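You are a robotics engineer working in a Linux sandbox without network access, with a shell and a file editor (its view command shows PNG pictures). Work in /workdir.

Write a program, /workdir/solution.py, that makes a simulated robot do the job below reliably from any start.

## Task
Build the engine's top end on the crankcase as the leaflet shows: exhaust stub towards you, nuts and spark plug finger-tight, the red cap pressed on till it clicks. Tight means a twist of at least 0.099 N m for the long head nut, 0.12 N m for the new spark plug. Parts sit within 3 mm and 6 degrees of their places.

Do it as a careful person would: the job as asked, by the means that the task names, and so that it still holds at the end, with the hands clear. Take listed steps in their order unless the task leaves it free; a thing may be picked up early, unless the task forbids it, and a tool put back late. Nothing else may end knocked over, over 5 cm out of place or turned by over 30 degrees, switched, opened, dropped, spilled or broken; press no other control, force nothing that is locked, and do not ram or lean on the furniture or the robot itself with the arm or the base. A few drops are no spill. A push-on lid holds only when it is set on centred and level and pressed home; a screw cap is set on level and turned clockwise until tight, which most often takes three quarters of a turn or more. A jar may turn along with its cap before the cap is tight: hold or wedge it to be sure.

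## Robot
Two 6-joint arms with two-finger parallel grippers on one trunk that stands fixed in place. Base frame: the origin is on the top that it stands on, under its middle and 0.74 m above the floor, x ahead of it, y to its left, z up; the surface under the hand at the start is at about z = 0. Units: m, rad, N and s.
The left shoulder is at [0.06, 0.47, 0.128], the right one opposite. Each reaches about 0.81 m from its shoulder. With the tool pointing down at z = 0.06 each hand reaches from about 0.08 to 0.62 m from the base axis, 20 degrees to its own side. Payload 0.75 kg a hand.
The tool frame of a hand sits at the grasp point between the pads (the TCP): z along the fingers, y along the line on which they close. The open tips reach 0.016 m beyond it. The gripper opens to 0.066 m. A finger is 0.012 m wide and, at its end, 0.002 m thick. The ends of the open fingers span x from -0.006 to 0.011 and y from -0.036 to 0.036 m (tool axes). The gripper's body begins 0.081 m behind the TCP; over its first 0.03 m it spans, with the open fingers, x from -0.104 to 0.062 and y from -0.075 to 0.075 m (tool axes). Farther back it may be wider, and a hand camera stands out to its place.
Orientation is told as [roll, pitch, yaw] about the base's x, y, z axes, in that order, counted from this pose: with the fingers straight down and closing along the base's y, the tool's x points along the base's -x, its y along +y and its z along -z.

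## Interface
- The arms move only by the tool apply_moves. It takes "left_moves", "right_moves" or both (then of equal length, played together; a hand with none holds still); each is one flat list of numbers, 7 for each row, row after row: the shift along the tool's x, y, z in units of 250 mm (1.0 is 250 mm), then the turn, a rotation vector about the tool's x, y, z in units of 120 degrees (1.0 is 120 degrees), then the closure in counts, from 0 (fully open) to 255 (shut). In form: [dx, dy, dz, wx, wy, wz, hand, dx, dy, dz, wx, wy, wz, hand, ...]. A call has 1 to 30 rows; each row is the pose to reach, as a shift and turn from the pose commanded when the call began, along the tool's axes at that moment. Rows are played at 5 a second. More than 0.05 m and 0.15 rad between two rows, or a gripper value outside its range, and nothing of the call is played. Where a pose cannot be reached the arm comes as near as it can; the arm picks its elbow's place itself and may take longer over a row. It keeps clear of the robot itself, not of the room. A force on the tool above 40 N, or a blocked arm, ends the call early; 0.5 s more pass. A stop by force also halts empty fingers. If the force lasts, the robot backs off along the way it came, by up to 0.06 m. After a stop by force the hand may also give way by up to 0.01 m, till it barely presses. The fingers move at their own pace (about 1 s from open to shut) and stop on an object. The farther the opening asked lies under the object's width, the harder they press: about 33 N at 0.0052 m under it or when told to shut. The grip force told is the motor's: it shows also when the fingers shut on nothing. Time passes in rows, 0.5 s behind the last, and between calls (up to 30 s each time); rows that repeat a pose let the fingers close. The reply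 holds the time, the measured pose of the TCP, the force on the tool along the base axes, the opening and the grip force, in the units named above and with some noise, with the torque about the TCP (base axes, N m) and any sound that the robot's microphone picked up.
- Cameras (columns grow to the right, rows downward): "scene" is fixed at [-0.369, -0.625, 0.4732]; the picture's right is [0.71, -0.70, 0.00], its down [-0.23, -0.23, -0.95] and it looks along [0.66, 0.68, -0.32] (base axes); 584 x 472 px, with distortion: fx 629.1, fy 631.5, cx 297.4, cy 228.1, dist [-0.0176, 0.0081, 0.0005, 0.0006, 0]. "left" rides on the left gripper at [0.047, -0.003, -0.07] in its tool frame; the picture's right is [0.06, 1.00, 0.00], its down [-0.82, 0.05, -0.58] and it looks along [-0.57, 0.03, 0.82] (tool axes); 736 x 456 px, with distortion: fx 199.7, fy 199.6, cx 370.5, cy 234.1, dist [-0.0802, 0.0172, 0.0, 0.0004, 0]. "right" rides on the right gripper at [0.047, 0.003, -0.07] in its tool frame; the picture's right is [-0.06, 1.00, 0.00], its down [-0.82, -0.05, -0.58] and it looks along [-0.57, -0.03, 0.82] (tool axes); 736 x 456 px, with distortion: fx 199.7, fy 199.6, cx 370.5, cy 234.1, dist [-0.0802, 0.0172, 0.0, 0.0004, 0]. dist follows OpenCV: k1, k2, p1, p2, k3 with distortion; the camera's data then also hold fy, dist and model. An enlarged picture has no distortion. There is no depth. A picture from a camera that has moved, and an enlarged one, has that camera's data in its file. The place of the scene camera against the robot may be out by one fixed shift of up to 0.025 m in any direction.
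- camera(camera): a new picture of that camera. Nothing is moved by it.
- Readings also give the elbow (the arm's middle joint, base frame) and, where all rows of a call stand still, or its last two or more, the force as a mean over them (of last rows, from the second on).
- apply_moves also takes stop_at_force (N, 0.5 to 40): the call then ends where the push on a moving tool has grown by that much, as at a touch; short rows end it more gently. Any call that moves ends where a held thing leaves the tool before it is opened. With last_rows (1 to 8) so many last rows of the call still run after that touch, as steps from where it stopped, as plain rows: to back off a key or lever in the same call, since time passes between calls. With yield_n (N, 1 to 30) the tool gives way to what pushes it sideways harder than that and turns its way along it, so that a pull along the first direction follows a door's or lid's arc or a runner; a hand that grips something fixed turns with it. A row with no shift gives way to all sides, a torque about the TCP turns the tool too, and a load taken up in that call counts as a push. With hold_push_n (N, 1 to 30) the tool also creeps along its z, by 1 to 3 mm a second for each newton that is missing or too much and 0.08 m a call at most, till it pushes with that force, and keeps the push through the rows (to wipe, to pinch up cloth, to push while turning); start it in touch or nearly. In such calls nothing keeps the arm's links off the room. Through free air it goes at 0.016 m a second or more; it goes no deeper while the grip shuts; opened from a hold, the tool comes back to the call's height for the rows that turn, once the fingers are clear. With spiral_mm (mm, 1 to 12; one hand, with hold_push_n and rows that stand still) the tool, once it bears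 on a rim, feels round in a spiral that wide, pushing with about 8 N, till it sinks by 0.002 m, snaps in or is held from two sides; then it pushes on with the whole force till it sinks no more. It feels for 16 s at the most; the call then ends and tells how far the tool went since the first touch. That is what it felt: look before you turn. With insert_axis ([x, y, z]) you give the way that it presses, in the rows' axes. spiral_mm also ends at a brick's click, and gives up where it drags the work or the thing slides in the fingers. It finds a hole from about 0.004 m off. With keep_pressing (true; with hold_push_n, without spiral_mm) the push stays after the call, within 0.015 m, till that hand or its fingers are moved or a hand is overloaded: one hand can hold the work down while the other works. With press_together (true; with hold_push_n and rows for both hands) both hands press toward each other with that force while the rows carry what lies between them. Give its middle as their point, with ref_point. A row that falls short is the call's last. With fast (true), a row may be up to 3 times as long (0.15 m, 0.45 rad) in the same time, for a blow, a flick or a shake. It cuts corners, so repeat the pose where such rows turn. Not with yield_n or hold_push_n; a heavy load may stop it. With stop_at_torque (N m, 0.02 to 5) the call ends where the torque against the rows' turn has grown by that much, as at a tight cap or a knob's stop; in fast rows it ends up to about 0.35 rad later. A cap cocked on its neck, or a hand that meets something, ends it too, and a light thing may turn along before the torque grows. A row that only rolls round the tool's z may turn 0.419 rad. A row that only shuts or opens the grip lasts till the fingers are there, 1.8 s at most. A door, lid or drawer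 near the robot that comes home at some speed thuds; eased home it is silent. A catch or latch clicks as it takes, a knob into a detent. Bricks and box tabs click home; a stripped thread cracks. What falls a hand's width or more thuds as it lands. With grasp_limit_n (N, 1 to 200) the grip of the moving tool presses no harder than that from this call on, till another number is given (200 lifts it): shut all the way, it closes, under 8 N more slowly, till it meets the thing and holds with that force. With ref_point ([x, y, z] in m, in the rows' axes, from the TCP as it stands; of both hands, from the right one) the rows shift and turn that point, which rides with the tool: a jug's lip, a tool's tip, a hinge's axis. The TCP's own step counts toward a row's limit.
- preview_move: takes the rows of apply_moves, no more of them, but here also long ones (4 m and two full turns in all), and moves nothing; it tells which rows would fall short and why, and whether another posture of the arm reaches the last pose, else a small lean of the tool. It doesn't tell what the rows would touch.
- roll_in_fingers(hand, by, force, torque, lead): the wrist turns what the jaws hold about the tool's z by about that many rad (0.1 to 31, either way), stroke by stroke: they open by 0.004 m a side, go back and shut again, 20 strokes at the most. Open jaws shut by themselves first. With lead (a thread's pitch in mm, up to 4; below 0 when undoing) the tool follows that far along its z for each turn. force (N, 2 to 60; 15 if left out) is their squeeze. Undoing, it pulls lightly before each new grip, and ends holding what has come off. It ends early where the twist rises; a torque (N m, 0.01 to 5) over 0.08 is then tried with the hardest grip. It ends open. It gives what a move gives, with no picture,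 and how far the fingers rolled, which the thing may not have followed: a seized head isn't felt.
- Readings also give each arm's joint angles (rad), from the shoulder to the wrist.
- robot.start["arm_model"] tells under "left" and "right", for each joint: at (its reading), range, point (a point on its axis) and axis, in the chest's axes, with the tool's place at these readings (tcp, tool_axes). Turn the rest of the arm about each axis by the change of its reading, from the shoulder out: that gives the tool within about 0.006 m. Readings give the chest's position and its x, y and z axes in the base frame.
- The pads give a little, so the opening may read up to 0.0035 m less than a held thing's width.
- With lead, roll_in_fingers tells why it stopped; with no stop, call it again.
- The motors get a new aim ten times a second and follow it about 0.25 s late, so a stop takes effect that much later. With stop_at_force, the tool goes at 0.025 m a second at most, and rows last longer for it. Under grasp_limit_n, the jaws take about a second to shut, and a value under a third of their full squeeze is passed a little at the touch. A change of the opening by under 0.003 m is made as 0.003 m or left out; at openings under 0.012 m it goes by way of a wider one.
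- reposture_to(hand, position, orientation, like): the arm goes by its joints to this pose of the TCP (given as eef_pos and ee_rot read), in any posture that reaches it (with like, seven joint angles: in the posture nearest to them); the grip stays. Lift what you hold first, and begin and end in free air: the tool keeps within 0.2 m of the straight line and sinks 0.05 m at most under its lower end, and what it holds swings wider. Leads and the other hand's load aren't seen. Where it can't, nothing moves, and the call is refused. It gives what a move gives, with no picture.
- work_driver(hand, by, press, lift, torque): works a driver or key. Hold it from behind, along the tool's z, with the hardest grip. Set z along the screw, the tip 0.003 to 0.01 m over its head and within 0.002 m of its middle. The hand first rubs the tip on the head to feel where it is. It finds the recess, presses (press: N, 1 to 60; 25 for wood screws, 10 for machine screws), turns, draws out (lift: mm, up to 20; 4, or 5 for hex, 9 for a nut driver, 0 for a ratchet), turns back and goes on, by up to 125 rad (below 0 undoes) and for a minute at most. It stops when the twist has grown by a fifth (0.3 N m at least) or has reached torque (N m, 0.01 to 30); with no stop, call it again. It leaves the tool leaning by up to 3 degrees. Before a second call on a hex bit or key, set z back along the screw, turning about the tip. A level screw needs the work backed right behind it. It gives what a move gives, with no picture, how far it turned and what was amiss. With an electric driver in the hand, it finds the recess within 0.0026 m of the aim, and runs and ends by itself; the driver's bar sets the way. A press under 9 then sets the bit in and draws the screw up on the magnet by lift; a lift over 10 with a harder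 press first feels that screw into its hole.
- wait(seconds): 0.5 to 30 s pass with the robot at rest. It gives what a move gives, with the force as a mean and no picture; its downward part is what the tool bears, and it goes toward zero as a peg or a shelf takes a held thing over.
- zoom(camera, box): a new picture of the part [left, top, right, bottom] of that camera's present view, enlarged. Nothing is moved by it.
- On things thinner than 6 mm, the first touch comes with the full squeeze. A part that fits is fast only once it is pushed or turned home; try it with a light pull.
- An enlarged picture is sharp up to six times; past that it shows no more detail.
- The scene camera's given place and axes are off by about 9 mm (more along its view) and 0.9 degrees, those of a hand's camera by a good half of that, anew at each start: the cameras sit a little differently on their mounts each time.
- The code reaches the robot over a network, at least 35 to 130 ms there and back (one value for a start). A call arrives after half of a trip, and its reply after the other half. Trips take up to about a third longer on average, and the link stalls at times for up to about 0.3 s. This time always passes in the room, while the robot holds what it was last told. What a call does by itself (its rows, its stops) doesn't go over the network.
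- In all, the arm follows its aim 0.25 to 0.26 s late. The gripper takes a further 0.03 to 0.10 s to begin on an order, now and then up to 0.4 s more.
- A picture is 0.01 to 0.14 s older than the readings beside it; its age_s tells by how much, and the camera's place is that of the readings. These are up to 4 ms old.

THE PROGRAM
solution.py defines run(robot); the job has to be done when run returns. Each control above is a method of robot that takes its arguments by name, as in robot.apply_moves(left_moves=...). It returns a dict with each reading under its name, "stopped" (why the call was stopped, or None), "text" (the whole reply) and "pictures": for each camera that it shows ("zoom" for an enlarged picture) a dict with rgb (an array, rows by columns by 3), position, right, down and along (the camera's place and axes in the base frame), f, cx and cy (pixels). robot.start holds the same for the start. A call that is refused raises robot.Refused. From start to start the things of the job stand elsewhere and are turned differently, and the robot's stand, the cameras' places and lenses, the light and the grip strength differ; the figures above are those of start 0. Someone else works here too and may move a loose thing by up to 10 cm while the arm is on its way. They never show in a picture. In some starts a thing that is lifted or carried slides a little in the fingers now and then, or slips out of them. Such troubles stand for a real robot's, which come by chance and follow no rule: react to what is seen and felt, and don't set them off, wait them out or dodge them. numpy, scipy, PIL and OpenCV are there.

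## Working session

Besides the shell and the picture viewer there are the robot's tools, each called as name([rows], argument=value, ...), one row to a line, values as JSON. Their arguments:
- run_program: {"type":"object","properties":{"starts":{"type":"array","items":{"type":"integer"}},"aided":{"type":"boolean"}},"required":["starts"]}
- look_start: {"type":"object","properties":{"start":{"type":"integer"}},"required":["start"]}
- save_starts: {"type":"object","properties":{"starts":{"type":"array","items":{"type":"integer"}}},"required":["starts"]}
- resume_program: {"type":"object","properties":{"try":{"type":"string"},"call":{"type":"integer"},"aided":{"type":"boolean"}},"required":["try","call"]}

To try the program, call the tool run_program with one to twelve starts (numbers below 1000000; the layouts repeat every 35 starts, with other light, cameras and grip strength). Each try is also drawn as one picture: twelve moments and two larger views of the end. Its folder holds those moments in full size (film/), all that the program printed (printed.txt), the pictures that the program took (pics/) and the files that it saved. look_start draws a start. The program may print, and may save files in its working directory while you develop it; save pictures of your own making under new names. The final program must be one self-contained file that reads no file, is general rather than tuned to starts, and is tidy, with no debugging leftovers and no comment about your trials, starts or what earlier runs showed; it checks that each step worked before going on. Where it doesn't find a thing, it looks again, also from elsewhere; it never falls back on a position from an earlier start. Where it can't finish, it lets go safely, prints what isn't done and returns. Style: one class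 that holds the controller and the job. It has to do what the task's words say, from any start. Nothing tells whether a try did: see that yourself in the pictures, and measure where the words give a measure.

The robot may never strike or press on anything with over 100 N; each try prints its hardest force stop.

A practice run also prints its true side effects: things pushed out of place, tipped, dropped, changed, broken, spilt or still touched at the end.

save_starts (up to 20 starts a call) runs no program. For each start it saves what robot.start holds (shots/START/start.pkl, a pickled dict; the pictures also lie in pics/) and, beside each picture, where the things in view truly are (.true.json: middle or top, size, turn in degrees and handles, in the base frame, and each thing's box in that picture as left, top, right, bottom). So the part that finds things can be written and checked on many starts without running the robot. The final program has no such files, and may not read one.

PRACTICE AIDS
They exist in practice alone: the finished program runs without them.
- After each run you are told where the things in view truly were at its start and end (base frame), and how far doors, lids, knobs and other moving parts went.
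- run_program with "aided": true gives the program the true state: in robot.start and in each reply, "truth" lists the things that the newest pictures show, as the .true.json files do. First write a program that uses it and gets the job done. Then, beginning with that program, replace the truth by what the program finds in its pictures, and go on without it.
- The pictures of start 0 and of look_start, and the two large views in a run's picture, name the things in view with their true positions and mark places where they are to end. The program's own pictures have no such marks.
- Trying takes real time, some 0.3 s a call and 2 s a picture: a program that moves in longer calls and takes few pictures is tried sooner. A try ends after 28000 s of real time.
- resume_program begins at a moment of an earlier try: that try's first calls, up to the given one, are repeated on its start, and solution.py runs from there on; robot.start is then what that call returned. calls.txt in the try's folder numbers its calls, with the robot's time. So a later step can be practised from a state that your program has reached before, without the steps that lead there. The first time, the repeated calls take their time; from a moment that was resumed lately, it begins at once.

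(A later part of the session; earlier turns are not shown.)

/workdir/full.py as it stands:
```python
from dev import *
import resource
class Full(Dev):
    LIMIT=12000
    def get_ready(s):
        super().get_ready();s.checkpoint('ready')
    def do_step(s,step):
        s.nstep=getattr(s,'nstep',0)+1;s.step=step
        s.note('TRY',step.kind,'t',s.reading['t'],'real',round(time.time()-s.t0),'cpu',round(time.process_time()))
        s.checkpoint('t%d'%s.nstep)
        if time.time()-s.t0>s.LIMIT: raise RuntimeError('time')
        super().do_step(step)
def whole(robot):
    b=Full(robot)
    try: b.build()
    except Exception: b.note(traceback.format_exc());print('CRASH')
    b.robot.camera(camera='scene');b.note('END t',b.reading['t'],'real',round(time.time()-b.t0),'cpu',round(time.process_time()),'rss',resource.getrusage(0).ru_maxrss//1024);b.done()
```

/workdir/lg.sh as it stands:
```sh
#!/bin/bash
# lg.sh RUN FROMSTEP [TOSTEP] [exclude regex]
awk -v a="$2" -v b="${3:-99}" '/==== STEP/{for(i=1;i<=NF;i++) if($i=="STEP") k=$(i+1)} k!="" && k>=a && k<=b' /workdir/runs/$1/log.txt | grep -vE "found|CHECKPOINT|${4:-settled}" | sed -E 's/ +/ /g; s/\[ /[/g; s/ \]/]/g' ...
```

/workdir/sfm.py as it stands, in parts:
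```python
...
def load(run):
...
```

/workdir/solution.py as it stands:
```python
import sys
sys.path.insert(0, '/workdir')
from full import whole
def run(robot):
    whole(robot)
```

```bash
cd /workdir && for s in 177 180 181 184 186 187 189 192 193; do echo "== $s"; W=130 ./lg.sh 035_start$s 6 6 "examine|colour|studs|closed|TRY|STEP" | grep -E "plan|lowered|settled|TROUBLE|over seat" | tail -n +1 | cut -c1-130 | head -16; done
```

```text
== 177
[417 p114] plan head gasket left 4.31 348 [-0.54 0.45 1.64 0.29 1.13 -1.73] [-1.11 0.51 1.1 -0.13 1.36 0.44]
[425 p116] settled 3 [-0.3 0.4 -2.6 12.2 12.9 -1.]
[426 p116] settled 0 [-0.3 0.3 0.4 1.7 1.2 -2.9]
[436 p119] settled 2 [0.4 -0.3 -0.4 4.9 3.9 2.2]
[442 p120] settled 5 [-0.1 -0.3 -0.4 5.3 4.7 0.8]
[443 p120] lowered [-0.2 -0. 4.2] [4.7, -10.4, 5.5]
[444 p120] lowered [-0.3 -0.4 2.5] [4.5, -10.6, 5.5]
[450 p120] settled 5 [-0.4 0.5 -0.6 -4. -0.6 -0.6]
[451 p120] lowered [-0.3 0.4 1.8] [7.6, -16.3, 8.3]
[456 p122] over seat head gasket True -0.5
== 180
[371 p111] plan head gasket left 4.27 344 [-0.46 0.33 1.83 -0.34 1.02 1.67] [-1.11 0.5 1.12 -0.14 1.33 0.49]
[378 p113] settled 2 [-0.6 0.1 0.2 -3.4 2.8 -0.6]
[381 p113] settled 2 [-0.5 0.5 0.4 1.4 3.4 0.6]
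[389 p116] settled 0 [-0.6 -0.7 0.2 -3. -2.8 -1.8]
[391 p117] settled 1 [0.2 0.2 -0.6 1.4 -4.4 -0.4]
[392 p117] lowered [-0. 0.6 1.2] [6.5, -12.3, 5.3]
[396 p117] settled 3 [0. 0.5 -0.6 1.6 0.8 -1.1]
[397 p117] lowered [0.1 -0.2 1.5] [8.3, -15.6, 9.9]
[402 p119] over seat head gasket True -0.4
== 181
[423 p119] plan head gasket left 4.05 336 [-0.39 0.2 2.02 0.02 0.88 -1.9] [-1.13 0.62 0.88 0.02 1.59 2.01]
[429 p121] settled 1 [0.1 0.5 1.2 -8.2 -3.6 3.]
[431 p121] settled 1 [0.5 0.3 0.5 2.2 3. -2.4]
[443 p124] settled 3 [1.2 -0.7 2.7 0.1 1. 3.3]
[452 p125] settled 8 [-0. 0.7 -0.9 11.2 6.2 -1.1]
[453 p125] lowered [-0.1 -0.5 3.3] [4.8, -9.0, 0.7]
[454 p125] lowered [0.2 -0.9 0.4] [10.8, -21.9, 7.0]
[458 p125] settled 3 [0.2 0.5 -0. 7.6 2.2 -3.8]
[459 p125] lowered [-0.7 0.3 1.7] [7.7, -15.7, 6.3]
[464 p127] over seat head gasket True -0.2
== 184
[448 p120] plan head gasket left 3.8 312 [-0.54 0.32 1.82 -0.04 0.95 0.52] [-1.11 0.6 0.93 -0.04 1.57 2.02]
[453 p122] settled 0 [1.1 0.3 0.5 0.1 4.8 -3.1]
[456 p122] settled 2 [-0.1 0.4 -0.7 -1.5 -1.3 0.8]
[467 p125] settled 3 [0.6 1.9 -0. 9.6 -7.6 2.5]
[472 p126] settled 4 [-0.5 0.3 0.1 0.3 0.2 0.8]
[473 p126] lowered [0.9 -0.1 0.] [8.2, -16.8, 7.0]
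[477 p126] settled 3 [-0.3 -0.3 -0.2 -4.2 -1.9 -1.3]
[478 p126] lowered [0.4 -0.2 -0.4] [10.9, -20.0, 11.4]
[483 p128] over seat head gasket True -1.4
== 186
[485 p145] plan head gasket left 4.03 340 [-0.72 0.25 1.98 0.21 1.12 0.63] [-1.22 0.54 1.08 0.27 1.45 1.9]
[491 p147] settled 1 [0.1 0.4 -0.5 2.7 6. -2.3]
[495 p147] settled 3 [-0.1 0.2 -0.1 6.2 2.2 5.2]
[505 p150] settled 2 [-0.1 -0.1 -1. 6. 1.9 3.7]
[511 p151] settled 5 [0.4 -0. 0.8 6.4 0.4 2.6]
[512 p151] lowered [0.7 0.2 3.4] [3.8, -10.0, 0.6]
[513 p151] lowered [-0.5 -0.1 -2.] [8.4, -22.5, 4.5]
[516 p151] settled 2 [0.1 0.2 -1.2 4. 1.6 -0.5]
[517 p151] lowered [-0.5 -0. 2.3] [6.4, -19.7, 8.0]
[522 p153] over seat head gasket True -0.7
== 187
[451 p136] plan head gasket left 3.52 320 [-0.43 0.31 1.85 0.03 0.97 -2.33] [-1.21 0.53 1.04 0.03 1.56 1.9]
[458 p138] settled 2 [-0.8 0.3 -0.1 -6.9 -5.8 0.7]
[463 p138] settled 4 [0.1 -0.3 0.3 -2.5 -4.5 -1.5]
[473 p141] settled 1 [-0.2 0. 1.4 -3.8 -3.3 -2.2]
[474 p142] settled 0 [-0.2 0. 0.6 -3.8 -3.7 -2.6]
[475 p142] lowered [0.5 0.4 1.2] [9.2, -24.7, 4.7]
[479 p142] settled 3 [-0. -0.4 0.4 -0.6 1.8 0.4]
[480 p142] lowered [-0.3 -1. 4.3] [6.8, -17.1, 10.3]
[481 p142] lowered [0.3 -1.4 9.] [4.5, -15.6, 14.1]
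[486 p143] settled 3 [-0.2 0.2 -0.7 1.6 1.3 2.7]
[487 p143] lowered [-0.1 -1.3 6.] [6.2, -19.0, 11.4]
[488 p143] lowered [-0.3 -1.6 10.2] [4.6, -16.5, 13.0]
[493 p143] settled 4 [-0.6 0.1 0.1 -0.6 2.7 -1.]
[494 p143] lowered [0.3 -0.3 4.4] [5.4, -16.6, 11.9]
[495 p143] lowered [0.5 -0.5 9.1] [3.8, -15.8, 12.8]
[499 p144] settled 2 [-0.1 0.1 1.1 5.1 -0.1 3.6]
== 189
[401 p118] plan head gasket left 2.91 312 [-0.33 0.34 1.81 -0.01 1.01 -2.01] [-1.16 0.35 1.33 -0.01 1.47 1.96]
[406 p120] settled 0 [0.6 0.9 -1.4 6.8 3.6 3.8]
[410 p120] settled 3 [0.1 0.1 -0.1 4. 8.8 -0.8]
[420 p123] settled 1 [0.3 0. 0.1 4.3 -1. 2.9]
[421 p124] settled 0 [0.3 0. -0.7 3.1 1.4 2.5]
[422 p124] lowered [-0.2 -0.1 0.2] [5.7, -14.6, 6.0]
[425 p124] settled 2 [0.1 -0.1 -0.2 6.8 3. -2.4]
[426 p124] lowered [-0.4 -0. 1.5] [1.2, -3.1, 5.4]
[431 p126] over seat head gasket True -0.5
== 192
[428 p120] plan head gasket left 3.93 336 [-0.46 0.47 1.58 -0.01 1.07 -1.81] [-1.11 0.62 0.89 -0.01 1.61 2.08]
[433 p122] settled 0 [-0.1 -0.9 1.5 -5.4 -11.3 -4.8]
[436 p122] settled 2 [-0.3 -0.1 0. -3.7 -5.5 -0.4]
[447 p125] settled 2 [0. 0.3 0.7 -5.8 -2.3 0.6]
[455 p126] settled 7 [0.3 0.5 1. -7.3 -4.6 2.5]
[456 p126] lowered [-0.7 0.5 2.] [13.4, -28.5, 9.0]
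[460 p126] settled 3 [-0.3 -0. -1.1 -1.8 0.1 -2.5]
[461 p126] lowered [0.3 0.2 -1.8] [8.7, -16.3, 8.5]
[466 p128] over seat head gasket True -0.3
== 193
[458 p137] plan head gasket left 3.09 312 [-0.13 0.25 1.95 -0.04 0.96 -1.99] [-1.08 0.32 1.37 -0.04 1.45 0.47]
[463 p139] settled 0 [-0.1 -1.3 1. 0.4 -1. 1.6]
[467 p139] settled 3 [-0.2 -0.7 -0.1 -2.6 -3.7 -7.8]
[475 p142] settled 0 [0.3 -0.4 1.1 -1.1 -3.8 1.5]
[476 p143] settled 0 [0.3 -0.4 0.2 -3.7 -3.2 1.]
[477 p143] lowered [-0.2 0.5 -0.1] [6.7, -10.4, 4.7]
[480 p143] settled 2 [-0.5 -0.4 -0.2 0.7 1.3 0.6]
[481 p143] lowered [-1.1 0.6 1.5] [4.6, -9.7, 4.6]
[486 p145] over seat head gasket True -0.8
```

```bash
cd /workdir && ls -la backup | head -20; grep -ho '("head gasket", (0, 0, [0-9.]*), [0-9.]*)' backup/* runs/*/solution.py 2>/dev/null | sort | uniq -c; ls runs | sed 's/_start.*//' | uniq -c | tail -16 | tr '\n' ';'; echo; for f in runs/02[2-9]*/log.txt runs/03*/log.txt; do a=$(grep "over seat base gasket" $f | sed -E 's/.*gasket //' | tr '\n' ' '); b=$(grep "over seat head gasket" $f | sed -E 's/.*gasket //' | tr '\n' ' '); c=$(awk '/==== STEP 6/{k=1} /==== STEP 7/{k=0} k&&/lowered/{n++} END{print n}' $f); [ -n "$a$b" ] && echo "$(dirname $f | cut -c6-) B: $a H: $b n=$c"; done
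```

```text
total 260
drwxr-xr-x  2 agent agent   4096 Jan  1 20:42 .
drwxr-xr-x 10 agent agent   4096 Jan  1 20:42 ..
-rw-r--r--  1 agent agent 125391 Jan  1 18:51 core_before034.py
-rw-r--r--  1 agent agent 127527 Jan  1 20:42 core_before035.py
      2 ("head gasket", (0, 0, 139.3), 1.5)
      1 020;     12 021;      3 022;      3 023;      3 024;      1 025;      1 026;      4 027;     11 028;      1 029;      6 030;     12 031;      1 032;      1 033;     10 034;     10 035;
022_start1 B: True 2.2  H:  n=
022_start14 B: True -0.7  H:  n=
023_start0 B: True 2.1  H:  n=
023_start1 B: True 3.0  H: True -1.2  n=1
023_start14 B: True -0.8  H:  n=
024_start0 B: True 3.5  H: True -1.4  n=1
024_start1 B: True -0.6  H: True -1.3  n=1
024_start14 B: True -0.9  H: True -1.1  n=1
027_start0 B: True 3.3  H: True 4.9  n=1
027_start14 B: True -0.6  H: True -0.4  n=1
027_start3 B: True -0.4  H:  n=
031_start13 B: True -0.2  H: True -0.1  n=5
031_start15 B: True 1.8  H: True -1.3  n=3
031_start28 B: True -0.9  H: True -0.3  n=2
031_start30 B: True -0.6  H: True -0.5  n=2
031_start31 B: True -0.3  H:  n=
031_start32 B: True 2.3  H: True -0.4  n=2
031_start34 B: True 0.5  H: True -0.1  n=2
031_start43 B: True -0.6  H: True -0.5  n=2
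031_start77 B: True 2.4  H: True -1.5  n=2
034_start142 B: True -0.5  H: True -0.3  n=2
034_start143 B: True -1.5  H: True -0.7  n=2
034_start149 B: True -1.1  H: True -0.1  n=2
034_start150 B: True 2.0  H: True -0.6  n=4
034_start153 B: True -0.8  H: True -0.6  n=2
034_start156 B: True -0.3  H: True -0.6  n=2
034_start164 B: True -0.1  H: True -0.2  n=3
034_start166 B: True -0.8  H: True -1.0  n=2
034_start168 B: True 4.3  H: True -0.4  n=2
034_start171 B: True -0.3  H: True -0.9  n=3
035_start177 B: True -0.3  H: True -0.5  n=3
035_start179 B: True -0.6  H: True 1.0  n=13
035_start180 B: True -0.2  H: True -0.4  n=2
035_start181 B: True -0.5  H: True -0.2  n=3
035_start184 B: True -0.1  H: True -1.4  n=2
035_start186 B: True 0.3  H: True -0.7  n=3
035_start187 B: True -0.5  H: True -0.2  n=21
035_start189 B: True -0.7  H: True -0.5  n=2
035_start192 B: True 1.0  H: True -0.3  n=2
035_start193 B: True -0.7  H: True -0.8  n=2
```

```bash
cd /workdir && python - <<'E'
import pickle,numpy as np,os
for run in ['034_start150','034_start168','031_start77','031_start32','031_start15','035_start192']:
    C=pickle.load(open(f'runs/{run}/calls.pkl','rb'));last=None;out=[]
    for c in C:
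        T=c['reply'].get('truth',[])
        g=[t for t in T if 'base' in t['name'] and 'gasket' in t['name']]
        b=[t for t in T if 'barrel' in t['name'] or 'cylinder' in t['name']]
        if g:
            v=(tuple(g[0]['centre']),tuple(g[0]['size']),g[0].get('tilt'),b[0]['centre'][2] if b else None)
            if v!=last and v[0][2]<.08 and v[0][2]>.06: out.append((c['n'],v))
            last=v
    print(run,out[:6])
print([ (k,v) for k,v in g[0].items()] if g else T[:1])
E
W=140 ./lg.sh 027_start0 6 7 "settled|examine|colour|studs" | head -40
```

```text
034_start150 [(239, ((0.295, 0.02, 0.069), (0.076, 0.076, 0.002), 0, 0.035)), (280, ((0.295, 0.02, 0.069), (0.076, 0.076, 0.002), 0, 0.112)), (281, ((0.295, 0.02, 0.069), (0.076, 0.076, 0.002), 0, 0.207)), (284, ((0.295, 0.02, 0.069), (0.076, 0.076, 0.002), 0, 0.222)), (285, ((0.295, 0.02, 0.069), (0.076, 0.076, 0.002), 0, 0.208)), (286, ((0.295, 0.02, 0.069), (0.076, 0.076, 0.002), 0, 0.206))]
034_start168 [(247, ((0.245, 0.021, 0.073), (0.076, 0.076, 0.002), 6, 0.035)), (299, ((0.245, 0.021, 0.073), (0.076, 0.076, 0.002), 6, 0.114)), (300, ((0.245, 0.021, 0.073), (0.076, 0.076, 0.002), 6, 0.204)), (301, ((0.245, 0.021, 0.073), (0.076, 0.076, 0.002), 6, 0.202)), (302, ((0.245, 0.021, 0.073), (0.076, 0.076, 0.002), 6, 0.201)), (303, ((0.245, 0.021, 0.073), (0.076, 0.076, 0.002), 6, 0.213))]
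031_start77 [(264, ((0.245, 0.02, 0.069), (0.076, 0.076, 0.002), 0, 0.035)), (331, ((0.245, 0.02, 0.069), (0.076, 0.076, 0.002), 0, 0.114)), (332, ((0.245, 0.02, 0.069), (0.076, 0.076, 0.002), 0, 0.196)), (335, ((0.245, 0.02, 0.069), (0.076, 0.076, 0.002), 0, 0.209)), (336, ((0.245, 0.02, 0.069), (0.076, 0.076, 0.002), 0, 0.201)), (338, ((0.245, 0.02, 0.069), (0.076, 0.076, 0.002), 0, 0.207))]
031_start32 [(264, ((0.245, 0.02, 0.069), (0.076, 0.076, 0.002), 0, 0.035)), (281, ((0.245, 0.02, 0.069), (0.076, 0.076, 0.002), 0, 0.041)), (285, ((0.245, 0.02, 0.069), (0.076, 0.076, 0.002), 0, 0.04)), (287, ((0.245, 0.02, 0.069), (0.076, 0.076, 0.002), 0, 0.054)), (288, ((0.245, 0.02, 0.069), (0.076, 0.076, 0.002), 0, 0.055)), (289, ((0.245, 0.02, 0.069), (0.076, 0.076, 0.002), 0, 0.054))]
031_start15 [(257, ((0.294, -0.03, 0.069), (0.076, 0.076, 0.002), 0, 0.035)), (274, ((0.294, -0.03, 0.069), (0.076, 0.076, 0.002), 0, 0.111)), (275, ((0.294, -0.03, 0.069), (0.076, 0.076, 0.002), 0, 0.203)), (278, ((0.294, -0.03, 0.069), (0.076, 0.076, 0.002), 0, 0.188)), (279, ((0.294, -0.03, 0.069), (0.076, 0.076, 0.002), 0, 0.187)), (280, ((0.294, -0.03, 0.069), (0.076, 0.076, 0.002), 0, 0.18))]
035_start192 [(253, ((0.295, -0.03, 0.069), (0.076, 0.076, 0.002), 0, 0.035)), (269, ((0.295, -0.03, 0.069), (0.076, 0.076, 0.002), 0, 0.115)), (270, ((0.295, -0.03, 0.069), (0.076, 0.076, 0.002), 0, 0.203)), (273, ((0.295, -0.03, 0.069), (0.076, 0.076, 0.002), 0, 0.197)), (274, ((0.295, -0.03, 0.069), (0.076, 0.076, 0.002), 0, 0.194)), (275, ((0.295, -0.03, 0.069), (0.076, 0.076, 0.002), 0, 0.208))]
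[('name', 'grey base gasket'), ('centre', [0.295, -0.03, 0.069]), ('size', [0.076, 0.076, 0.002]), ('yaw', -1.0), ('tilt', 0), ('foot_top_z', [0.068, 0.069])]
[527 p117] ==== STEP 6 head gasket
[531 p118] plan head gasket left 2.96 72 [-0.54 0.45 1.64 0.23 1.17 -2.14] [-1.14 0.48 1.14 -0.13 1.28 0.44]
[534 p119] look head gasket [0.78] [-0.4 -1.3 0.8 0. 0. -0.]
[536 p120] look head gasket [0.79] [0.2 0.2 -0.9 0. 0. -2.]
[539 p121] look head gasket [0.81] [0.1 0.2 -0.2 0. 0. 4.3]
[540 p121] closed 0.0157 [-0.2 -0.1 1.1 -0.4 0. -7.1]
[543 p122] look head gasket [0.77, 0.31, 0.75, 0.56] [0.3 0.3 -2.2 25.3 53.6 10.2]
[549 p124] look head gasket [0.78, 0.36, 0.76, 0.59] [0.3 0.4 -2.2 25.8 52.6 10.9]
[552 p124] lowered [0.4 -0.5 1.6] [5.6, -14.7, 5.7]
[558 p126] look head gasket [0.36, 0.32] [1.7 -0.5 3.9 -16.2 14.9 3.6]
[558 p126] over seat head gasket True 4.9
[558 p126] ==== STEP 7 head
[561 p127] plan head right 2.33 16 [1.26 0.9 0.8 0.16 1.23 -0.85] [1.21 0.43 1.18 -0.28 1.41 1.24]
[565 p128] look head [0.54] [-2. -0.1 -0.6 0. 0. 1.3]
[567 p129] look head [0.59] [-0.4 0.6 0.3 0. 0. -2.8]
[573 p130] look head [0.6] [0.4 -0.6 -0.7 0. 0. -0.3]
[574 p130] closed 0.0317 [0.6 -0.6 1.2 -0.2 0.1 0.6]
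[577 p131] look head [0.29, 0.26, 0.27, 0.24] [0.6 1.2 -1. -15.8 19. -11.6]
[581 p133] look head [0.4, 0.22, 0.26, 0.22] [0.1 0.7 -0.7 -4. -78. -66.2]
[584 p133] lowered [0.5 -0.7 10.7] [6.1, 15.9, 18.5]
[585 p133] lowered [1.3 -0.4 14.5] [5.4, 15.3, 20.9]
[591 p133] lowered [-0.3 0.5 10.6] [6.7, 21.3, 13.8]
[592 p133] lowered [-0.3 0.7 14.] [4.7, 18.2, 21.5]
[598 p133] lowered [1. 1.6 9.] [6.4, 20.3, 19.1]
[599 p133] lowered [1.9 1.5 12.5] [9.5, 21.3, 20.2]
[601 p134] look head [0.27, 0.21, 0.26, 0.23] [-0.8 0.3 -1.4 7.1 22.1 -4.]
[607 p134] lowered [0.8 0.6 7.8] [5.5, 15.7, 15.9]
[608 p134] lowered [1. 1.1 12.1] [6.5, 20.2, 20.0]
[616 p134] lowered [0.1 -0.2 7.5] [7.5, 21.4, 12.3]
[617 p134] lowered [0.8 -0.1 11.6] [5.9, 18.1, 19.5]
[622 p134] lowered [0.6 0.3 8.5] [9.0, 22.8, 11.1]
[623 p134] lowered [0.4 0.2 10.8] [7.4, 19.7, 20.9]
[625 p135] look head [0.27, 0.21, 0.22, 0.15] [-0.3 0.5 -0.7 12.7 20.6 -46.]
[628 p135] lowered [-0.5 1. 7.2] [7.6, 22.2, 11.3]
[629 p135] lowered [0.5 0.7 11.2] [5.5, 21.2, 20.2]
[632 p135] lowered [0.8 0.6 7.1] [6.5, 16.3, 16.7]
[633 p135] lowered [1.3 0.5 10.7] [5.2, 17.3, 20.1]
[639 p135] lowered [-0.1 0.2 7.] [6.2, 22.3, 11.9]
[640 p135] lowered [-0.4 0.6 11.] [5.1, 18.3, 20.0]
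[640 p135] TROUBLE the head does not go on
```

```bash
cd /workdir && python - <<'E'
import pickle,numpy as np,os
for run in ['034_start168']:
    C=pickle.load(open(f'runs/{run}/calls.pkl','rb'));last=None
    for c in C:
        T=c['reply'].get('truth',[])
        g=[t for t in T if 'base' in t['name'] and 'gasket' in t['name']]
        b=[t for t in T if 'barrel' in t['name'] or 'cylinder' in t['name']]
        d=[t['centre'] for t in T if 'dowel' in t['name'] and .05<t['centre'][2]<.09]
        if g and 240<c['n']<380:
            v=(tuple(g[0]['centre']),g[0].get('yaw'),g[0].get('tilt'),b[0]['centre'][2] if b and b[0]['centre'][2]<.112 else None,d)
            if v!=last: print(c['n'],v)
            last=v
E
W=140 ./lg.sh 034_start168 2 3 "settled|examine|colour|studs" | grep -A30 -E "over seat base" | cut -c1-120 | head -40; W=140 ./lg.sh 027_start0 7 7 "settled|examine|colour|studs|lowered" | sed -n '12,40p'
```

```text
241 ((0.245, 0.021, 0.178), 0.0, 0, 0.035, [[0.273, -0.008, 0.068], [0.217, 0.048, 0.069]])
242 ((0.247, 0.022, 0.178), 0.0, 0, 0.035, [[0.273, -0.008, 0.068], [0.217, 0.048, 0.069]])
243 ((0.245, 0.021, 0.179), 0.0, 0, 0.035, [[0.273, -0.008, 0.068], [0.217, 0.048, 0.069]])
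244 ((0.246, 0.022, 0.169), 0.0, 0, 0.035, [[0.273, -0.008, 0.068], [0.217, 0.048, 0.069]])
245 ((0.245, 0.021, 0.126), 0.0, 0, 0.035, [[0.273, -0.008, 0.068], [0.217, 0.048, 0.069]])
246 ((0.245, 0.021, 0.125), 0.0, 0, 0.035, [[0.273, -0.008, 0.068], [0.217, 0.048, 0.069]])
247 ((0.245, 0.021, 0.073), 1.0, 6, 0.035, [[0.273, -0.008, 0.068], [0.217, 0.048, 0.069]])
253 ((0.245, 0.021, 0.073), 1.0, 6, 0.035, [[0.273, -0.008, 0.068]])
265 ((0.245, 0.021, 0.073), 1.0, 6, 0.035, [[0.273, -0.008, 0.068], [0.217, 0.048, 0.069]])
270 ((0.245, 0.021, 0.073), 1.0, 6, 0.035, [[0.273, -0.008, 0.068]])
299 ((0.245, 0.021, 0.073), 1.0, 6, None, [[0.273, -0.008, 0.068]])
318 ((0.245, 0.021, 0.069), 0.0, 0, 0.105, [[0.273, -0.008, 0.068]])
319 ((0.245, 0.02, 0.069), 0.0, 0, 0.105, [[0.273, -0.008, 0.068]])
366 ((0.245, 0.02, 0.069), 0.0, 0, 0.104, [[0.273, -0.008, 0.068]])
367 ((0.245, 0.02, 0.069), 0.0, 0, 0.105, [[0.273, -0.008, 0.068]])
[250 p80] over seat base gasket True 4.3
[250 p80] ==== STEP 3 barrel
[250 p80] TRY barrel t 391.6 real 547 cpu 75
[250 p80] shut in? cap 4.0 False
[250 p80] shut in? plug 1.0 False
[250 p80] shut in? washer 0.8 False
[250 p80] shut in? washer 0.7 False
[250 p80] shut in? nut inf 18.0
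[253 p81] plan nut right 17.04 427 [1.27 0.33 2.02 0.72 0.28 2.19] [1.86 0.17 2.3 -0.9 0.79 -1.09]
[253 p81] plan nut left 12.02 397 [-1.27 0.31 2.32 -2.58 0.49 2.87] [-2.07 0.31 2.32 1.31 0.99 -2.51]
[253 p81] plan nut right 16.89 434 [1.27 0.33 2.02 0.72 0.28 2.19] [1.8 0.33 2.03 -0.42 1.28 -0.58]
[257 p82] look nut [0.0] [0. 0. 0. 0. 0. 0.]
[257 p82] TROUBLE the nut is no longer where it was
[261 p82] TRY barrel t 421.9 real 573 cpu 85
[261 p82] shut in? cap 4.0 False
[261 p82] shut in? plug 1.0 False
[261 p82] shut in? washer 0.8 False
[261 p82] shut in? washer 0.7 False
[261 p82] shut in? nut 5.2 False
[261 p82] shut in? nut inf 13.0
[265 p83] plan nut right 9.61 427 [1.27 0.33 2.01 0.68 0.29 2.23] [1.86 0.17 2.29 -0.9 0.8 -1.1]
[265 p83] plan nut left 12.64 442 [-1.42 1.08 0.59 0.12 2.03 0.2] [-1.9 0.17 2.28 0.96 0.74 1.09]
[265 p83] plan nut right 9.46 441 [1.27 0.33 2.01 0.68 0.29 2.23] [1.8 0.33 2.03 -0.42 1.29 -0.58]
[270 p84] look nut [0.75] [1.3 -1. 0.1 9.6 -0.7 0.2]
[272 p85] look nut [0.67] [-0.9 0.9 -0.4 2.2 -3.8 1.]
[274 p86] look nut [0.72] [0.1 -0.6 -0.5 1.6 0.6 -0.3]
[275 p86] closed 0.0138 [-1.1 0.4 -0.5 -3.8 4.1 -5.9]
[279 p87] look nut [0.84, 0.73, 0.74, 0.36] [0.1 -0.7 0.4 -5.3 -12.7 -3.5]
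[282 p87] pressed 1.5 [-1.9 0.3 1.] [3.2, -7.4, 7.9] 
[288 p88] plan barrel left 0.77 85 [-0.9 0.42 1.51 0.02 1.19 0.22] [-1.18 0.35 1.37 0.02 1.38 2.]
[291 p89] look barrel [0.65] [-0.1 -1. -1.1 0. 0. 0.6]
[646 p136] look head [0.28, 0.22, 0.24, 0.19] [0. 0.1 -0.5 -16.1 -27.6 3.3]
[648 p136] pressed 1.5 [-0. -0.3 0.] [4.5, 13.5, 11.5] 
[692 p155] board 0.84 0.68 [0.3322 -0.227 -0.0015] 0.6796913
[692 p155] head 0.45 0.46 [0.2173 0.1118 -0.0007] 0.1092886
[695 p156] plan head right 2.0 16 [1.27 0.86 0.88 0.12 1.15 -0.61] [1.21 0.43 1.18 -0.28 1.41 1.24]
[699 p157] look head [0.57] [-2.4 -0.4 -0.3 0. 0. -1.4]
[701 p158] look head [0.59] [0.2 -0.2 0.2 0. 0. -1.8]
[707 p159] look head [0.6] [-0.9 0.2 -0.5 0. 0. 2.6]
[708 p159] closed 0.0317 [-0.3 0.6 1.1 -3.8 0.1 -3.8]
[711 p160] look head [0.53, 0.5, 0.42, 0.23] [0.4 0.5 1.5 7.3 1.3 8.4]
[718 p162] look head [0.51, 0.49, 0.41, 0.22] [0.4 0.5 1.5 4.7 -0. 8.3]
[732 p162] pressed 4 [0.5 -0.6 2.8] [-1.7, -5.8, 9.6] 
[737 p164] look head [0.56, 0.52] [1.5 0.6 5. -8.1 9.6 0.1]
[737 p164] over seat head True 6.0
[737 p164] press home head right 0.6 -1.0
[744 p165] pressed 15 [0.1 -0.2 5.1] [0.9, 1.3, 25.3] 
[748 p166] look head [0.58, 0.54] [0.3 0.3 4.5 -15.3 2.9 -0.9]
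[748 p166] over seat head True 5.5
[758 p166] stopped right stopped in row 9 (right hand): the force on the tool passed its limit at 40 N (the readings are from after the stop
[758 p166] pressed 28 [-0.2 -0.1 5.1] [3.4, 6.9, 6.2] 
[762 p167] look head [0.55, 0.53] [0.9 0.4 4.9 -15.3 4.3 -2.3]
[762 p167] over seat head True 5.9
[762 p167] TROUBLE the head does not go home
[770 p169] look head [0.58, 0.54] [0.4 0.6 5.8 -18.2 14.4 -0.4]
[770 p169] over seat head True 6.8
[770 p169] press home head right 0.6 -1.0
[778 p170] pressed 15 [0.1 -0.2 5.1] [-5.5, -10.7, 15.7] 
[782 p171] look head [0.56, 0.53] [1. 0.5 4.9 -14.8 2.7 -0.2]
[782 p171] over seat head True 5.9
```

```bash
cd /workdir; cat dev.py; cat an79.py; cat src/c_arm.py
```

```text
"""dev harness: logs calls/pictures, saves state for resume"""
import os; os.environ.setdefault('OMP_NUM_THREADS','1'); os.environ.setdefault('OPENBLAS_NUM_THREADS','1')
import pickle,time,copy,glob,traceback,numpy as np,cv2
cv2.setNumThreads(1)
from core import *
np.set_printoptions(precision=4,suppress=True,linewidth=200,legacy='1.25')
class Tap:
    def __init__(s,robot,base=0): s.r=robot;s.start=robot.start;s.Refused=robot.Refused;s.calls=[];s.n=base;s.f=open('calls_full.txt','w')
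    def __getattr__(s,name):
        fn=getattr(s.r,name)
        def call(**k):
            s.n+=1;r=fn(**k)
            s.calls.append(dict(name=name,n=s.n,args=k,reply={x:y for x,y in r.items() if x!='pictures'}))
            extra=[l for l in r['text'].split('\n') if not l.startswith(('left_','right_','chest','t:','left joints','right joints'))]
            if name not in('camera','zoom'): print(s.n,name,{x:y for x,y in k.items() if not x.endswith('_moves')},r.get('t'),extra,file=s.f,flush=True)
            return r
        return call
class Dev(EngineBuilder):
    def __init__(s,robot,state=None):
        s.logf=open('log.txt','w');s.t0=time.time();s.npic=0;s.tag='';os.makedirs('p',exist_ok=True)
        tap=Tap(robot)
        if state:
            d=pickle.load(open(state,'rb'));tap.n=d.pop('n');s.__dict__.update(d);s.robot=tap
            if 't' in robot.start: s.reading=robot.start
            if not hasattr(s,'things'):
                s.things=[thing("mast", frame())] + [thing("arm base", frame(shoulder_of(hand) * [1, 1, 0])) for hand in SIDE]
                for a in s.arms.values(): a.grip=None;a.lag=np.zeros((2,6))
            for t in s.things+[x for a in s.arms.values() for x in (a.held,a.grip) if x is not None]:
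                if t.kind in SHAPES: t.shape=SHAPES[t.kind]
            s.resumed=True
        else: super().__init__(tap)
    def note(s,*a): print('[%d p%d]'%(s.robot.n,s.npic),*a,file=s.logf,flush=True)
    def picture(s,hand,box=None):
        p=super().picture(hand,box);s.npic+=1;p.id=s.npic;p.tag=s.tag;p.call=s.robot.n;p.tool=s.tool(hand);p.toldtool=s.told_pose(hand)
        m=copy.copy(p);m.rgb=None;pickle.dump(m,open('p/%04d.pkl'%s.npic,'wb'));return p
    def show(s,p,items):
        os.makedirs('o',exist_ok=True);cv2.imwrite('o/%04d.jpg'%p.id,label(overlay(s,p,items,[o for o in s.near(items[0],p) if not(o.fixed and items[0].kind=='studs')]),'%d %s'%(p.id,items[0].kind))[...,::-1])
    def checkpoint(s,name):
        d={k:v for k,v in s.__dict__.items() if k not in('robot','logf','t0','npic','tag')};d['n']=s.robot.n
        d['reading']={k:v for k,v in s.reading.items() if k!='pictures'}
        pickle.dump(d,open('state_%s.pkl'%name,'wb'));s.note('CHECKPOINT',name,'call',s.robot.n)
    def done(s): pickle.dump(s.robot.calls,open('calls.pkl','wb'));s.note('done')
def pics(run,ids=None):
    """logged pictures of a run, by id"""
    F=sorted([f for f in glob.glob(f'/workdir/runs/{run}/pics/*.png')],key=lambda f:int(f.split('/')[-1].split('_')[0]))
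    M=sorted(glob.glob(f'/workdir/runs/{run}/p/*.pkl'));F=[f for f in F if '/000_' not in f and 'scene' not in f];F=F[max(0,len(F)-len(M)):];out={}
    for i,(f,m) in enumerate(zip(F,M),1):
        if ids is None or i in ids:
            p=pickle.load(open(m,'rb'));p.rgb=cv2.imread(f)[...,::-1].copy();p.file=f;out[i]=p
    return out
class Off(EngineBuilder):
    """offline object from a checkpoint"""
    def __init__(s,run,name):
        s.__dict__.update(pickle.load(open(f'/workdir/runs/{run}/state_{name}.pkl','rb')))
    def note(s,*a): print(*a)
def grid(ims,cols,out,scale=1):
    h=max(i.shape[0] for i in ims);w=max(i.shape[1] for i in ims);M=np.zeros((h*((len(ims)+cols-1)//cols),w*cols,3),'u1')
    for k,i in enumerate(ims): M[k//cols*h:k//cols*h+i.shape[0],k%cols*w:k%cols*w+i.shape[1]]=i if i.ndim==3 else i[...,None]
    if scale!=1: M=cv2.resize(M,None,fx=scale,fy=scale,interpolation=cv2.INTER_AREA if scale<1 else cv2.INTER_CUBIC)
    cv2.imwrite(out,M[...,::-1])
def label(im,t):
    im=im.copy();cv2.putText(im,str(t),(4,18),0,.6,(0,0,0),3);cv2.putText(im,str(t),(4,18),0,.6,(255,255,0),1);return im
def view_pose(b,hand,eye,target,down=0.0):
    """tool pose with the camera at eye, target along tool z (tilted by down)"""
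    eye=np.array(eye,float);z=unit(np.array(target)-eye);best=None;q0=b.told_joints(hand)
    for r in np.radians(np.arange(0,360,10)):
        x=unit(np.cross([0.01,1,0.02],z));R=np.c_[x,np.cross(z,x),z]@about_z(r)@about_y(down)
        T=frame(eye-R@b.arms[hand].mount[:3,3],R);q=joints_at(hand,T)
        bad=np.linalg.norm(tool_at(hand,q)[:3,3]-T[:3,3])*1000+100*np.maximum(0,np.maximum(q-JOINT_HIGH,JOINT_LOW-q)).sum()
        low=min(carry(T,[[-.104,.04,-.09],[-.104,-.04,-.09],[.062,0,-.09],[0,.075,-.09],[0,-.075,-.09],[0,0,.016]])[:,2])
        c=bad+.05*abs(q[5])+50*max(0,.05-low)
        if best is None or c<best[0]: best=(c,T)
    return best
def ray(p,uv):
    d=np.array([(uv[0]-p.cx)/p.fx,(uv[1]-p.cy)/p.fy,1.])
    if p.dist is not None: d[:2]=cv2.undistortPoints(np.array([[uv]],float),np.array([[p.fx,0,p.cx],[0,p.fy,p.cy],[0,0,1]]),np.array(p.dist,float))[0,0]
    return p.pose[:3,3],unit(p.pose[:3,:3]@d)
def tri(obs):
    A=0;B=0;R=[ray(p,uv) for p,uv in obs]
    for o,d in R: M=np.eye(3)-np.outer(d,d);A=A+M;B=B+M@o
    X=np.linalg.solve(A,B);return X,np.array([1e3*np.linalg.norm(np.cross(X-o,d)) for o,d in R]).round(2)
def rect(p,T,half,ppm=6,step=10):
    """picture warped on the xy plane of T; half in mm (x right, y up), grid every step mm"""
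    hx,hy=(half,half) if np.isscalar(half) else half
    x,y=np.meshgrid(np.arange(-hx*ppm,hx*ppm+1)/ppm,np.arange(hy*ppm,-hy*ppm-1,-1)/ppm)
    im=sample(p.rgb,project(p,carry(T,np.stack([x,y,0*x],-1)*MM)));o=im.copy()
    for v in range(-(hx//step)*step,hx+1,step): cv2.line(o,(int((v+hx)*ppm),0),(int((v+hx)*ppm),9999),(0,255,255) if v else (255,0,255),1);cv2.putText(im,str(v),(int((v+hx)*ppm)+1,10),0,.35,(255,255,0),1)
    for v in range(-(hy//step)*step,hy+1,step): cv2.line(o,(0,int((hy-v)*ppm)),(9999,int((hy-v)*ppm)),(0,255,255) if v else (255,0,255),1);cv2.putText(im,str(v),(0,int((hy-v)*ppm)-1),0,.35,(255,255,0),1)
    return cv2.addWeighted(im,.65,o,.35,0)
def surveyed(run):
    b=Off(run,'calib');S=list(pics(run,range(1,31)).values())
    for p,T in zip(S,pickle.load(open(f'/workdir/runs/{run}/poses.pkl','rb'))):
        p.pose=T;p.fingers=fingers_of(b.true_tool(p.hand,p.joints),.066)
    return b,S
def overlay(b,p,items,others=(),zoom=1,crop=None):
    im=cv2.resize(p.rgb,None,fx=zoom,fy=zoom,interpolation=cv2.INTER_CUBIC);U=[]
    for it in items:
        uv=(project(p,b.visible_edges(it,p,[o for o in others if o is not it],.001)[0])+.5)*zoom-.5;U.append(uv)
        for u in uv: cv2.circle(im,tuple((u*16).round().astype(int)),22,(255,0,255),-1,cv2.LINE_AA,4)
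    U=np.concatenate(U)
    if crop and len(U):
        c=(U.min(0)+U.max(0))/2;h=max(np.ptp(U,axis=0).max()*.65,20);k=crop/2/h
        im=cv2.warpAffine(im,np.array([[k,0,crop/2-k*c[0]],[0,k,crop/2-k*c[1]]]),(crop,crop),flags=cv2.INTER_LINEAR)
    return im

def sheet(run,ids,cols=3,scale=.6,out='/workdir/v/a.png'):
    P=pics(run,ids);ims=[]
    for i in ids:
        f=f'/workdir/runs/{run}/o/%04d.jpg'%i
        if os.path.exists(f): ims.append(cv2.imread(f)[...,::-1])
        elif i in P: ims.append(label(P[i].rgb,i))
    grid(ims,cols,out,scale)
def inspected(s):
    run=f'021_start{s}';b=Off(run,'calib');P=list(pics(run,range(31,60)).values());T,b.arms,b.things=pickle.load(open(f'/workdir/v/adj{s}.pkl','rb'))
    for p,t in zip(P,T): p.pose=t;p.fingers=fingers_of(b.true_tool(p.hand,p.joints),.066)
    for t in b.things: t.shape=SHAPES[t.kind]
    b.engine=b.things[-1];return b,P
from dev import *
import re,sys
ims=[]
for d in sorted(glob.glob(f'runs/{sys.argv[1]}_start*')):
    run=d[5:];L=open(d+'/log.txt').read().split('\n')
    k=-1
    for i,l in enumerate(L):
        m=re.search(r'==== STEP (\d+)',l)
        if m: k=int(m.group(1))
        m=re.search(r'CHECKPOINT (\w+)',l)
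        if m: ck=m.group(1)
        m=re.search(r'\[(\d+) p(\d+)\] over seat washer (\w+) (.*)',l)
        if m:
            b=Off(run,ck);N=[];b.note=lambda *a:N.append(a);b.show=lambda *a:0
            n=int(m.group(2));P=pics(run,[n-1,n]);p=P[n]
            top=b.top_end();b.fit(top,[P[n-1]],freedom([2,2,1],[.2,.2,.7]),4*MM)
            w=thing('washer',b.engine.pose@frame(np.array(STEPS[k][1])*MM),fixed=True);b.things.append(w);b.close_up=lambda *a:p
            r=b.height_over_seat(p.hand,w,top.pose);w.pose=top.pose@frame(np.array(STEPS[k][1])*MM)
            c=project(p,middle_of(w));h=16*MM*p.fx/np.linalg.norm(middle_of(w)-p.pose[:3,3]);z=60/h
            im=label(cv2.warpAffine(p.rgb,np.array([[z,0,60-z*c[0]],[0,z,60-z*c[1]]]),(120,120)),'%s %s'%(run[9:],'no' if r is None else round(r*1e3,1)))
            br=[a[1] for a in N if a[0]=='brass']
            cv2.putText(im,'%.2f %s'%(max(N[0][2]),br[0] if br else ''),(2,114),0,.55,(0,255,255),2);ims.append((r is None,im))
grid([i for _,i in sorted(ims,key=lambda x:x[0])],11,'v/a.png')
class EngineBuilder:
    """The controller of the two arms and the job that they do."""

    def __init__(self, robot):
        self.robot = robot
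        self.reading = robot.start
        self.arms = {}
        for hand in SIDE:
            told = self.told_pose(hand)
            shot = robot.start["pictures"][hand]
            self.arms[hand] = Record(aim=told, closure=0, errors=np.zeros(len(ERROR_SPREAD)), held=None, grip=None,
                                     lag=np.zeros((2, 6)), lens=self.lens_of(shot),
                                     mount=inverse(told) @ self.told_camera(shot))
        self.things = [thing("mast", frame(), fixed=True)]
        self.things += [thing("arm base", frame(shoulder_of(hand) * [1, 1, 0]), fixed=True) for hand in SIDE]
        self.engine = None
        self.wall = np.inf
        self.spares = []
        self.doubts = []
        self.trying, self.failed = [], []
        self.slipped = self.fallen = None
        self.heard = ""
        self.dice = np.random.default_rng(0)

    def note(self, *words):
        pass

    # ---- readings and the arms' own errors ----

    def told_pose(self, hand):
        axes = Rotation.from_euler("xyz", self.reading[hand + "_ee_rot"]).as_matrix() @ POINT_DOWN
        return frame(self.reading[hand + "_eef_pos"], axes)

    @staticmethod
    def told_camera(shot):
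        axes = np.array([shot["right"], shot["down"], shot["along"]], float).T
        return frame(shot["position"], Rotation.from_matrix(axes).as_matrix())

    @staticmethod
    def joint_signs(hand):
        return np.array([-SIDE[hand], 1, 1, -SIDE[hand], 1, -SIDE[hand]])

    def told_joints(self, hand):
        return np.delete(self.reading[hand + "_joint angles"], 2) * self.joint_signs(hand)

    def joint_errors(self, hand, q, errors=None):
        """What the joints truly stand off their readings: fixed offsets, and sag under the arm's weight."""
        errors = self.arms[hand].errors if errors is None else errors
        pose, elbow, wrist = linkage(hand, q)
        out = np.array([np.cos(q[0]), np.sin(q[0]), 0])
        bend = np.zeros(6)
        bend[1] = errors[12] * ((wrist - shoulder_of(hand)) @ out - 0.4) / 0.4
        bend[2] = errors[13] * ((wrist - elbow) @ out - 0.28) / 0.28
        bend[4] = errors[14] * (about_z(q[0]) @ about_y(q[1] + q[2]) @ about_z(q[3]))[:, 1] @ np.cross(UP, pose[:3, 2])
        return errors[:6] + bend

    def footing(self, hand, errors=None):
        """How the arm's base is shifted and tilted."""
        errors = self.arms[hand].errors if errors is None else errors
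        return frame(shoulder_of(hand) + errors[15:18], turn([*errors[18:20], 0])) @ frame(-shoulder_of(hand))

    def true_tool(self, hand, q, errors=None):
        return self.footing(hand, errors) @ tool_at(hand, q + self.joint_errors(hand, q, errors))

    def true_camera(self, hand, q, errors=None):
        errors = self.arms[hand].errors if errors is None else errors
        return self.true_tool(hand, q, errors) @ nudged(self.arms[hand].mount, errors[6:12])

    def tool(self, hand):
        """Where the tool truly is."""
        return self.true_tool(hand, self.told_joints(hand))

    def joints_for(self, hand, pose):
        """The joint readings at which the tool truly has this pose."""
        q = joints_at(hand, inverse(self.footing(hand)) @ pose)
        return q - self.joint_errors(hand, q - self.arms[hand].errors[:6])

    # ---- moving ----

    def order(self, control, **arguments):
        self.reading = control(**arguments)
        self.heard += str(self.reading.get("heard") or "")

    def play(self, hand, path, **options):
        """Plays joint readings as rows; tells why the arm was stopped, or None."""
        arm = self.arms[hand]
        poses = [tool_at(hand, q) for q in path]
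        for first in range(0, len(poses), 30):
            rows = []
            for pose in poses[first:first + 30]:
                step = inverse(arm.aim) @ pose
                rows += [*step[:3, 3] / 0.25, *turn_of(step[:3, :3]) / np.radians(120), arm.closure]
            self.order(self.robot.apply_moves, **{hand + "_moves": [float(v) for v in rows]}, **options)
            arm.aim = pose
            if self.reading["stopped"]:
                arm.aim = tool_at(hand, self.aim_for(hand, self.told_joints(hand), 0))
                self.note("stopped", hand, self.reading["stopped"])
                return self.reading["stopped"]
            if "out of reach" in self.reading["text"]:
                self.note("OUT OF REACH", path[-1])
                self.anchor(hand, self.aim_for(hand, self.told_joints(hand), 0))
                return "out of reach"
        return None

    def anchor(self, hand, q):
        """Sends an arm to joint readings in absolute terms, so that its commanded pose is known again."""
        pose = tool_at(hand, q)
        like = np.insert(q * self.joint_signs(hand), 2, 0.0)
        angles = Rotation.from_matrix(pose[:3, :3] @ POINT_DOWN).as_euler("xyz")
        self.order(self.robot.reposture_to, hand=hand, position=pose[:3, 3].tolist(), orientation=angles.tolist(), like=like.tolist())
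        self.arms[hand].aim = pose

    def rows_along(self, hand, corners, pace=1.0):
        """Joint readings from the present aim through the corners, spaced so that each makes one row."""
        last = joints_at(hand, self.arms[hand].aim)
        rows = []
        for corner in corners:
            count = 1
            while True:
                leg = [last + (corner - last) * k / count for k in range(count + 1)]
                poses = [tool_at(hand, q) for q in leg]
                steps = np.array([step_between(a, b) for a, b in zip(poses, poses[1:])])
                excess = max(np.linalg.norm(steps[:, :3], axis=1).max() / 0.046,
                             np.linalg.norm(steps[:, 3:], axis=1).max() / 0.14,
                             np.abs(corner - last).max() / count / 0.2) / pace
                if excess <= 1:
                    break
                count = max(count + 1, int(count * excess))
            rows += leg[1:]
            last = corner
        return rows

    # ---- pictures ----

    @staticmethod
    def lens_of(shot):
        height, width = np.shape(shot["rgb"])[:2]
        return dict(fx=shot["f"], fy=shot.get("fy", shot["f"]), cx=shot["cx"], cy=shot["cy"], dist=shot.get("dist"),
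                    size=np.array([width, height]))

    def picture(self, hand, box=None):
        if box is None:
            shot = self.robot.camera(camera=hand)["pictures"][hand]
        else:
            shot = self.robot.zoom(camera=hand, box=[int(round(v)) for v in box])["pictures"]["zoom"]
        q = self.told_joints(hand)
        return Record(rgb=np.asarray(shot["rgb"], np.uint8), hand=hand, joints=q, pose=self.true_camera(hand, q),
                      fingers=fingers_of(self.tool(hand), self.opening(hand) + 4 * MM * (self.arms[hand].held is not None)),
                      **self.lens_of(shot))

    def view(self, hand, q=None):
        """What a hand's camera would see at the joint readings q, or sees now."""
        return Record(pose=self.true_camera(hand, self.told_joints(hand) if q is None else q), **self.arms[hand].lens)

    def close_up(self, hand, points, margin):
        """An enlarged picture that shows the points and a margin round them."""
        view = self.view(hand)
        pixels = project(view, np.reshape(points, (-1, 1, 3)) + margin * np.r_[view.pose[:3, :2].T, -view.pose[:3, :2].T])
        pixels = np.clip(pixels.reshape(-1, 2), 0, view.size)
        share = np.clip((np.ptp(pixels, axis=0) / view.size).max(), 1 / 6, 1)
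        corner = np.clip((pixels.min(0) + pixels.max(0)) / 2 - share * view.size / 2, 0, (1 - share) * view.size)
        return self.picture(hand, [*corner, *(corner + share * view.size)])
```

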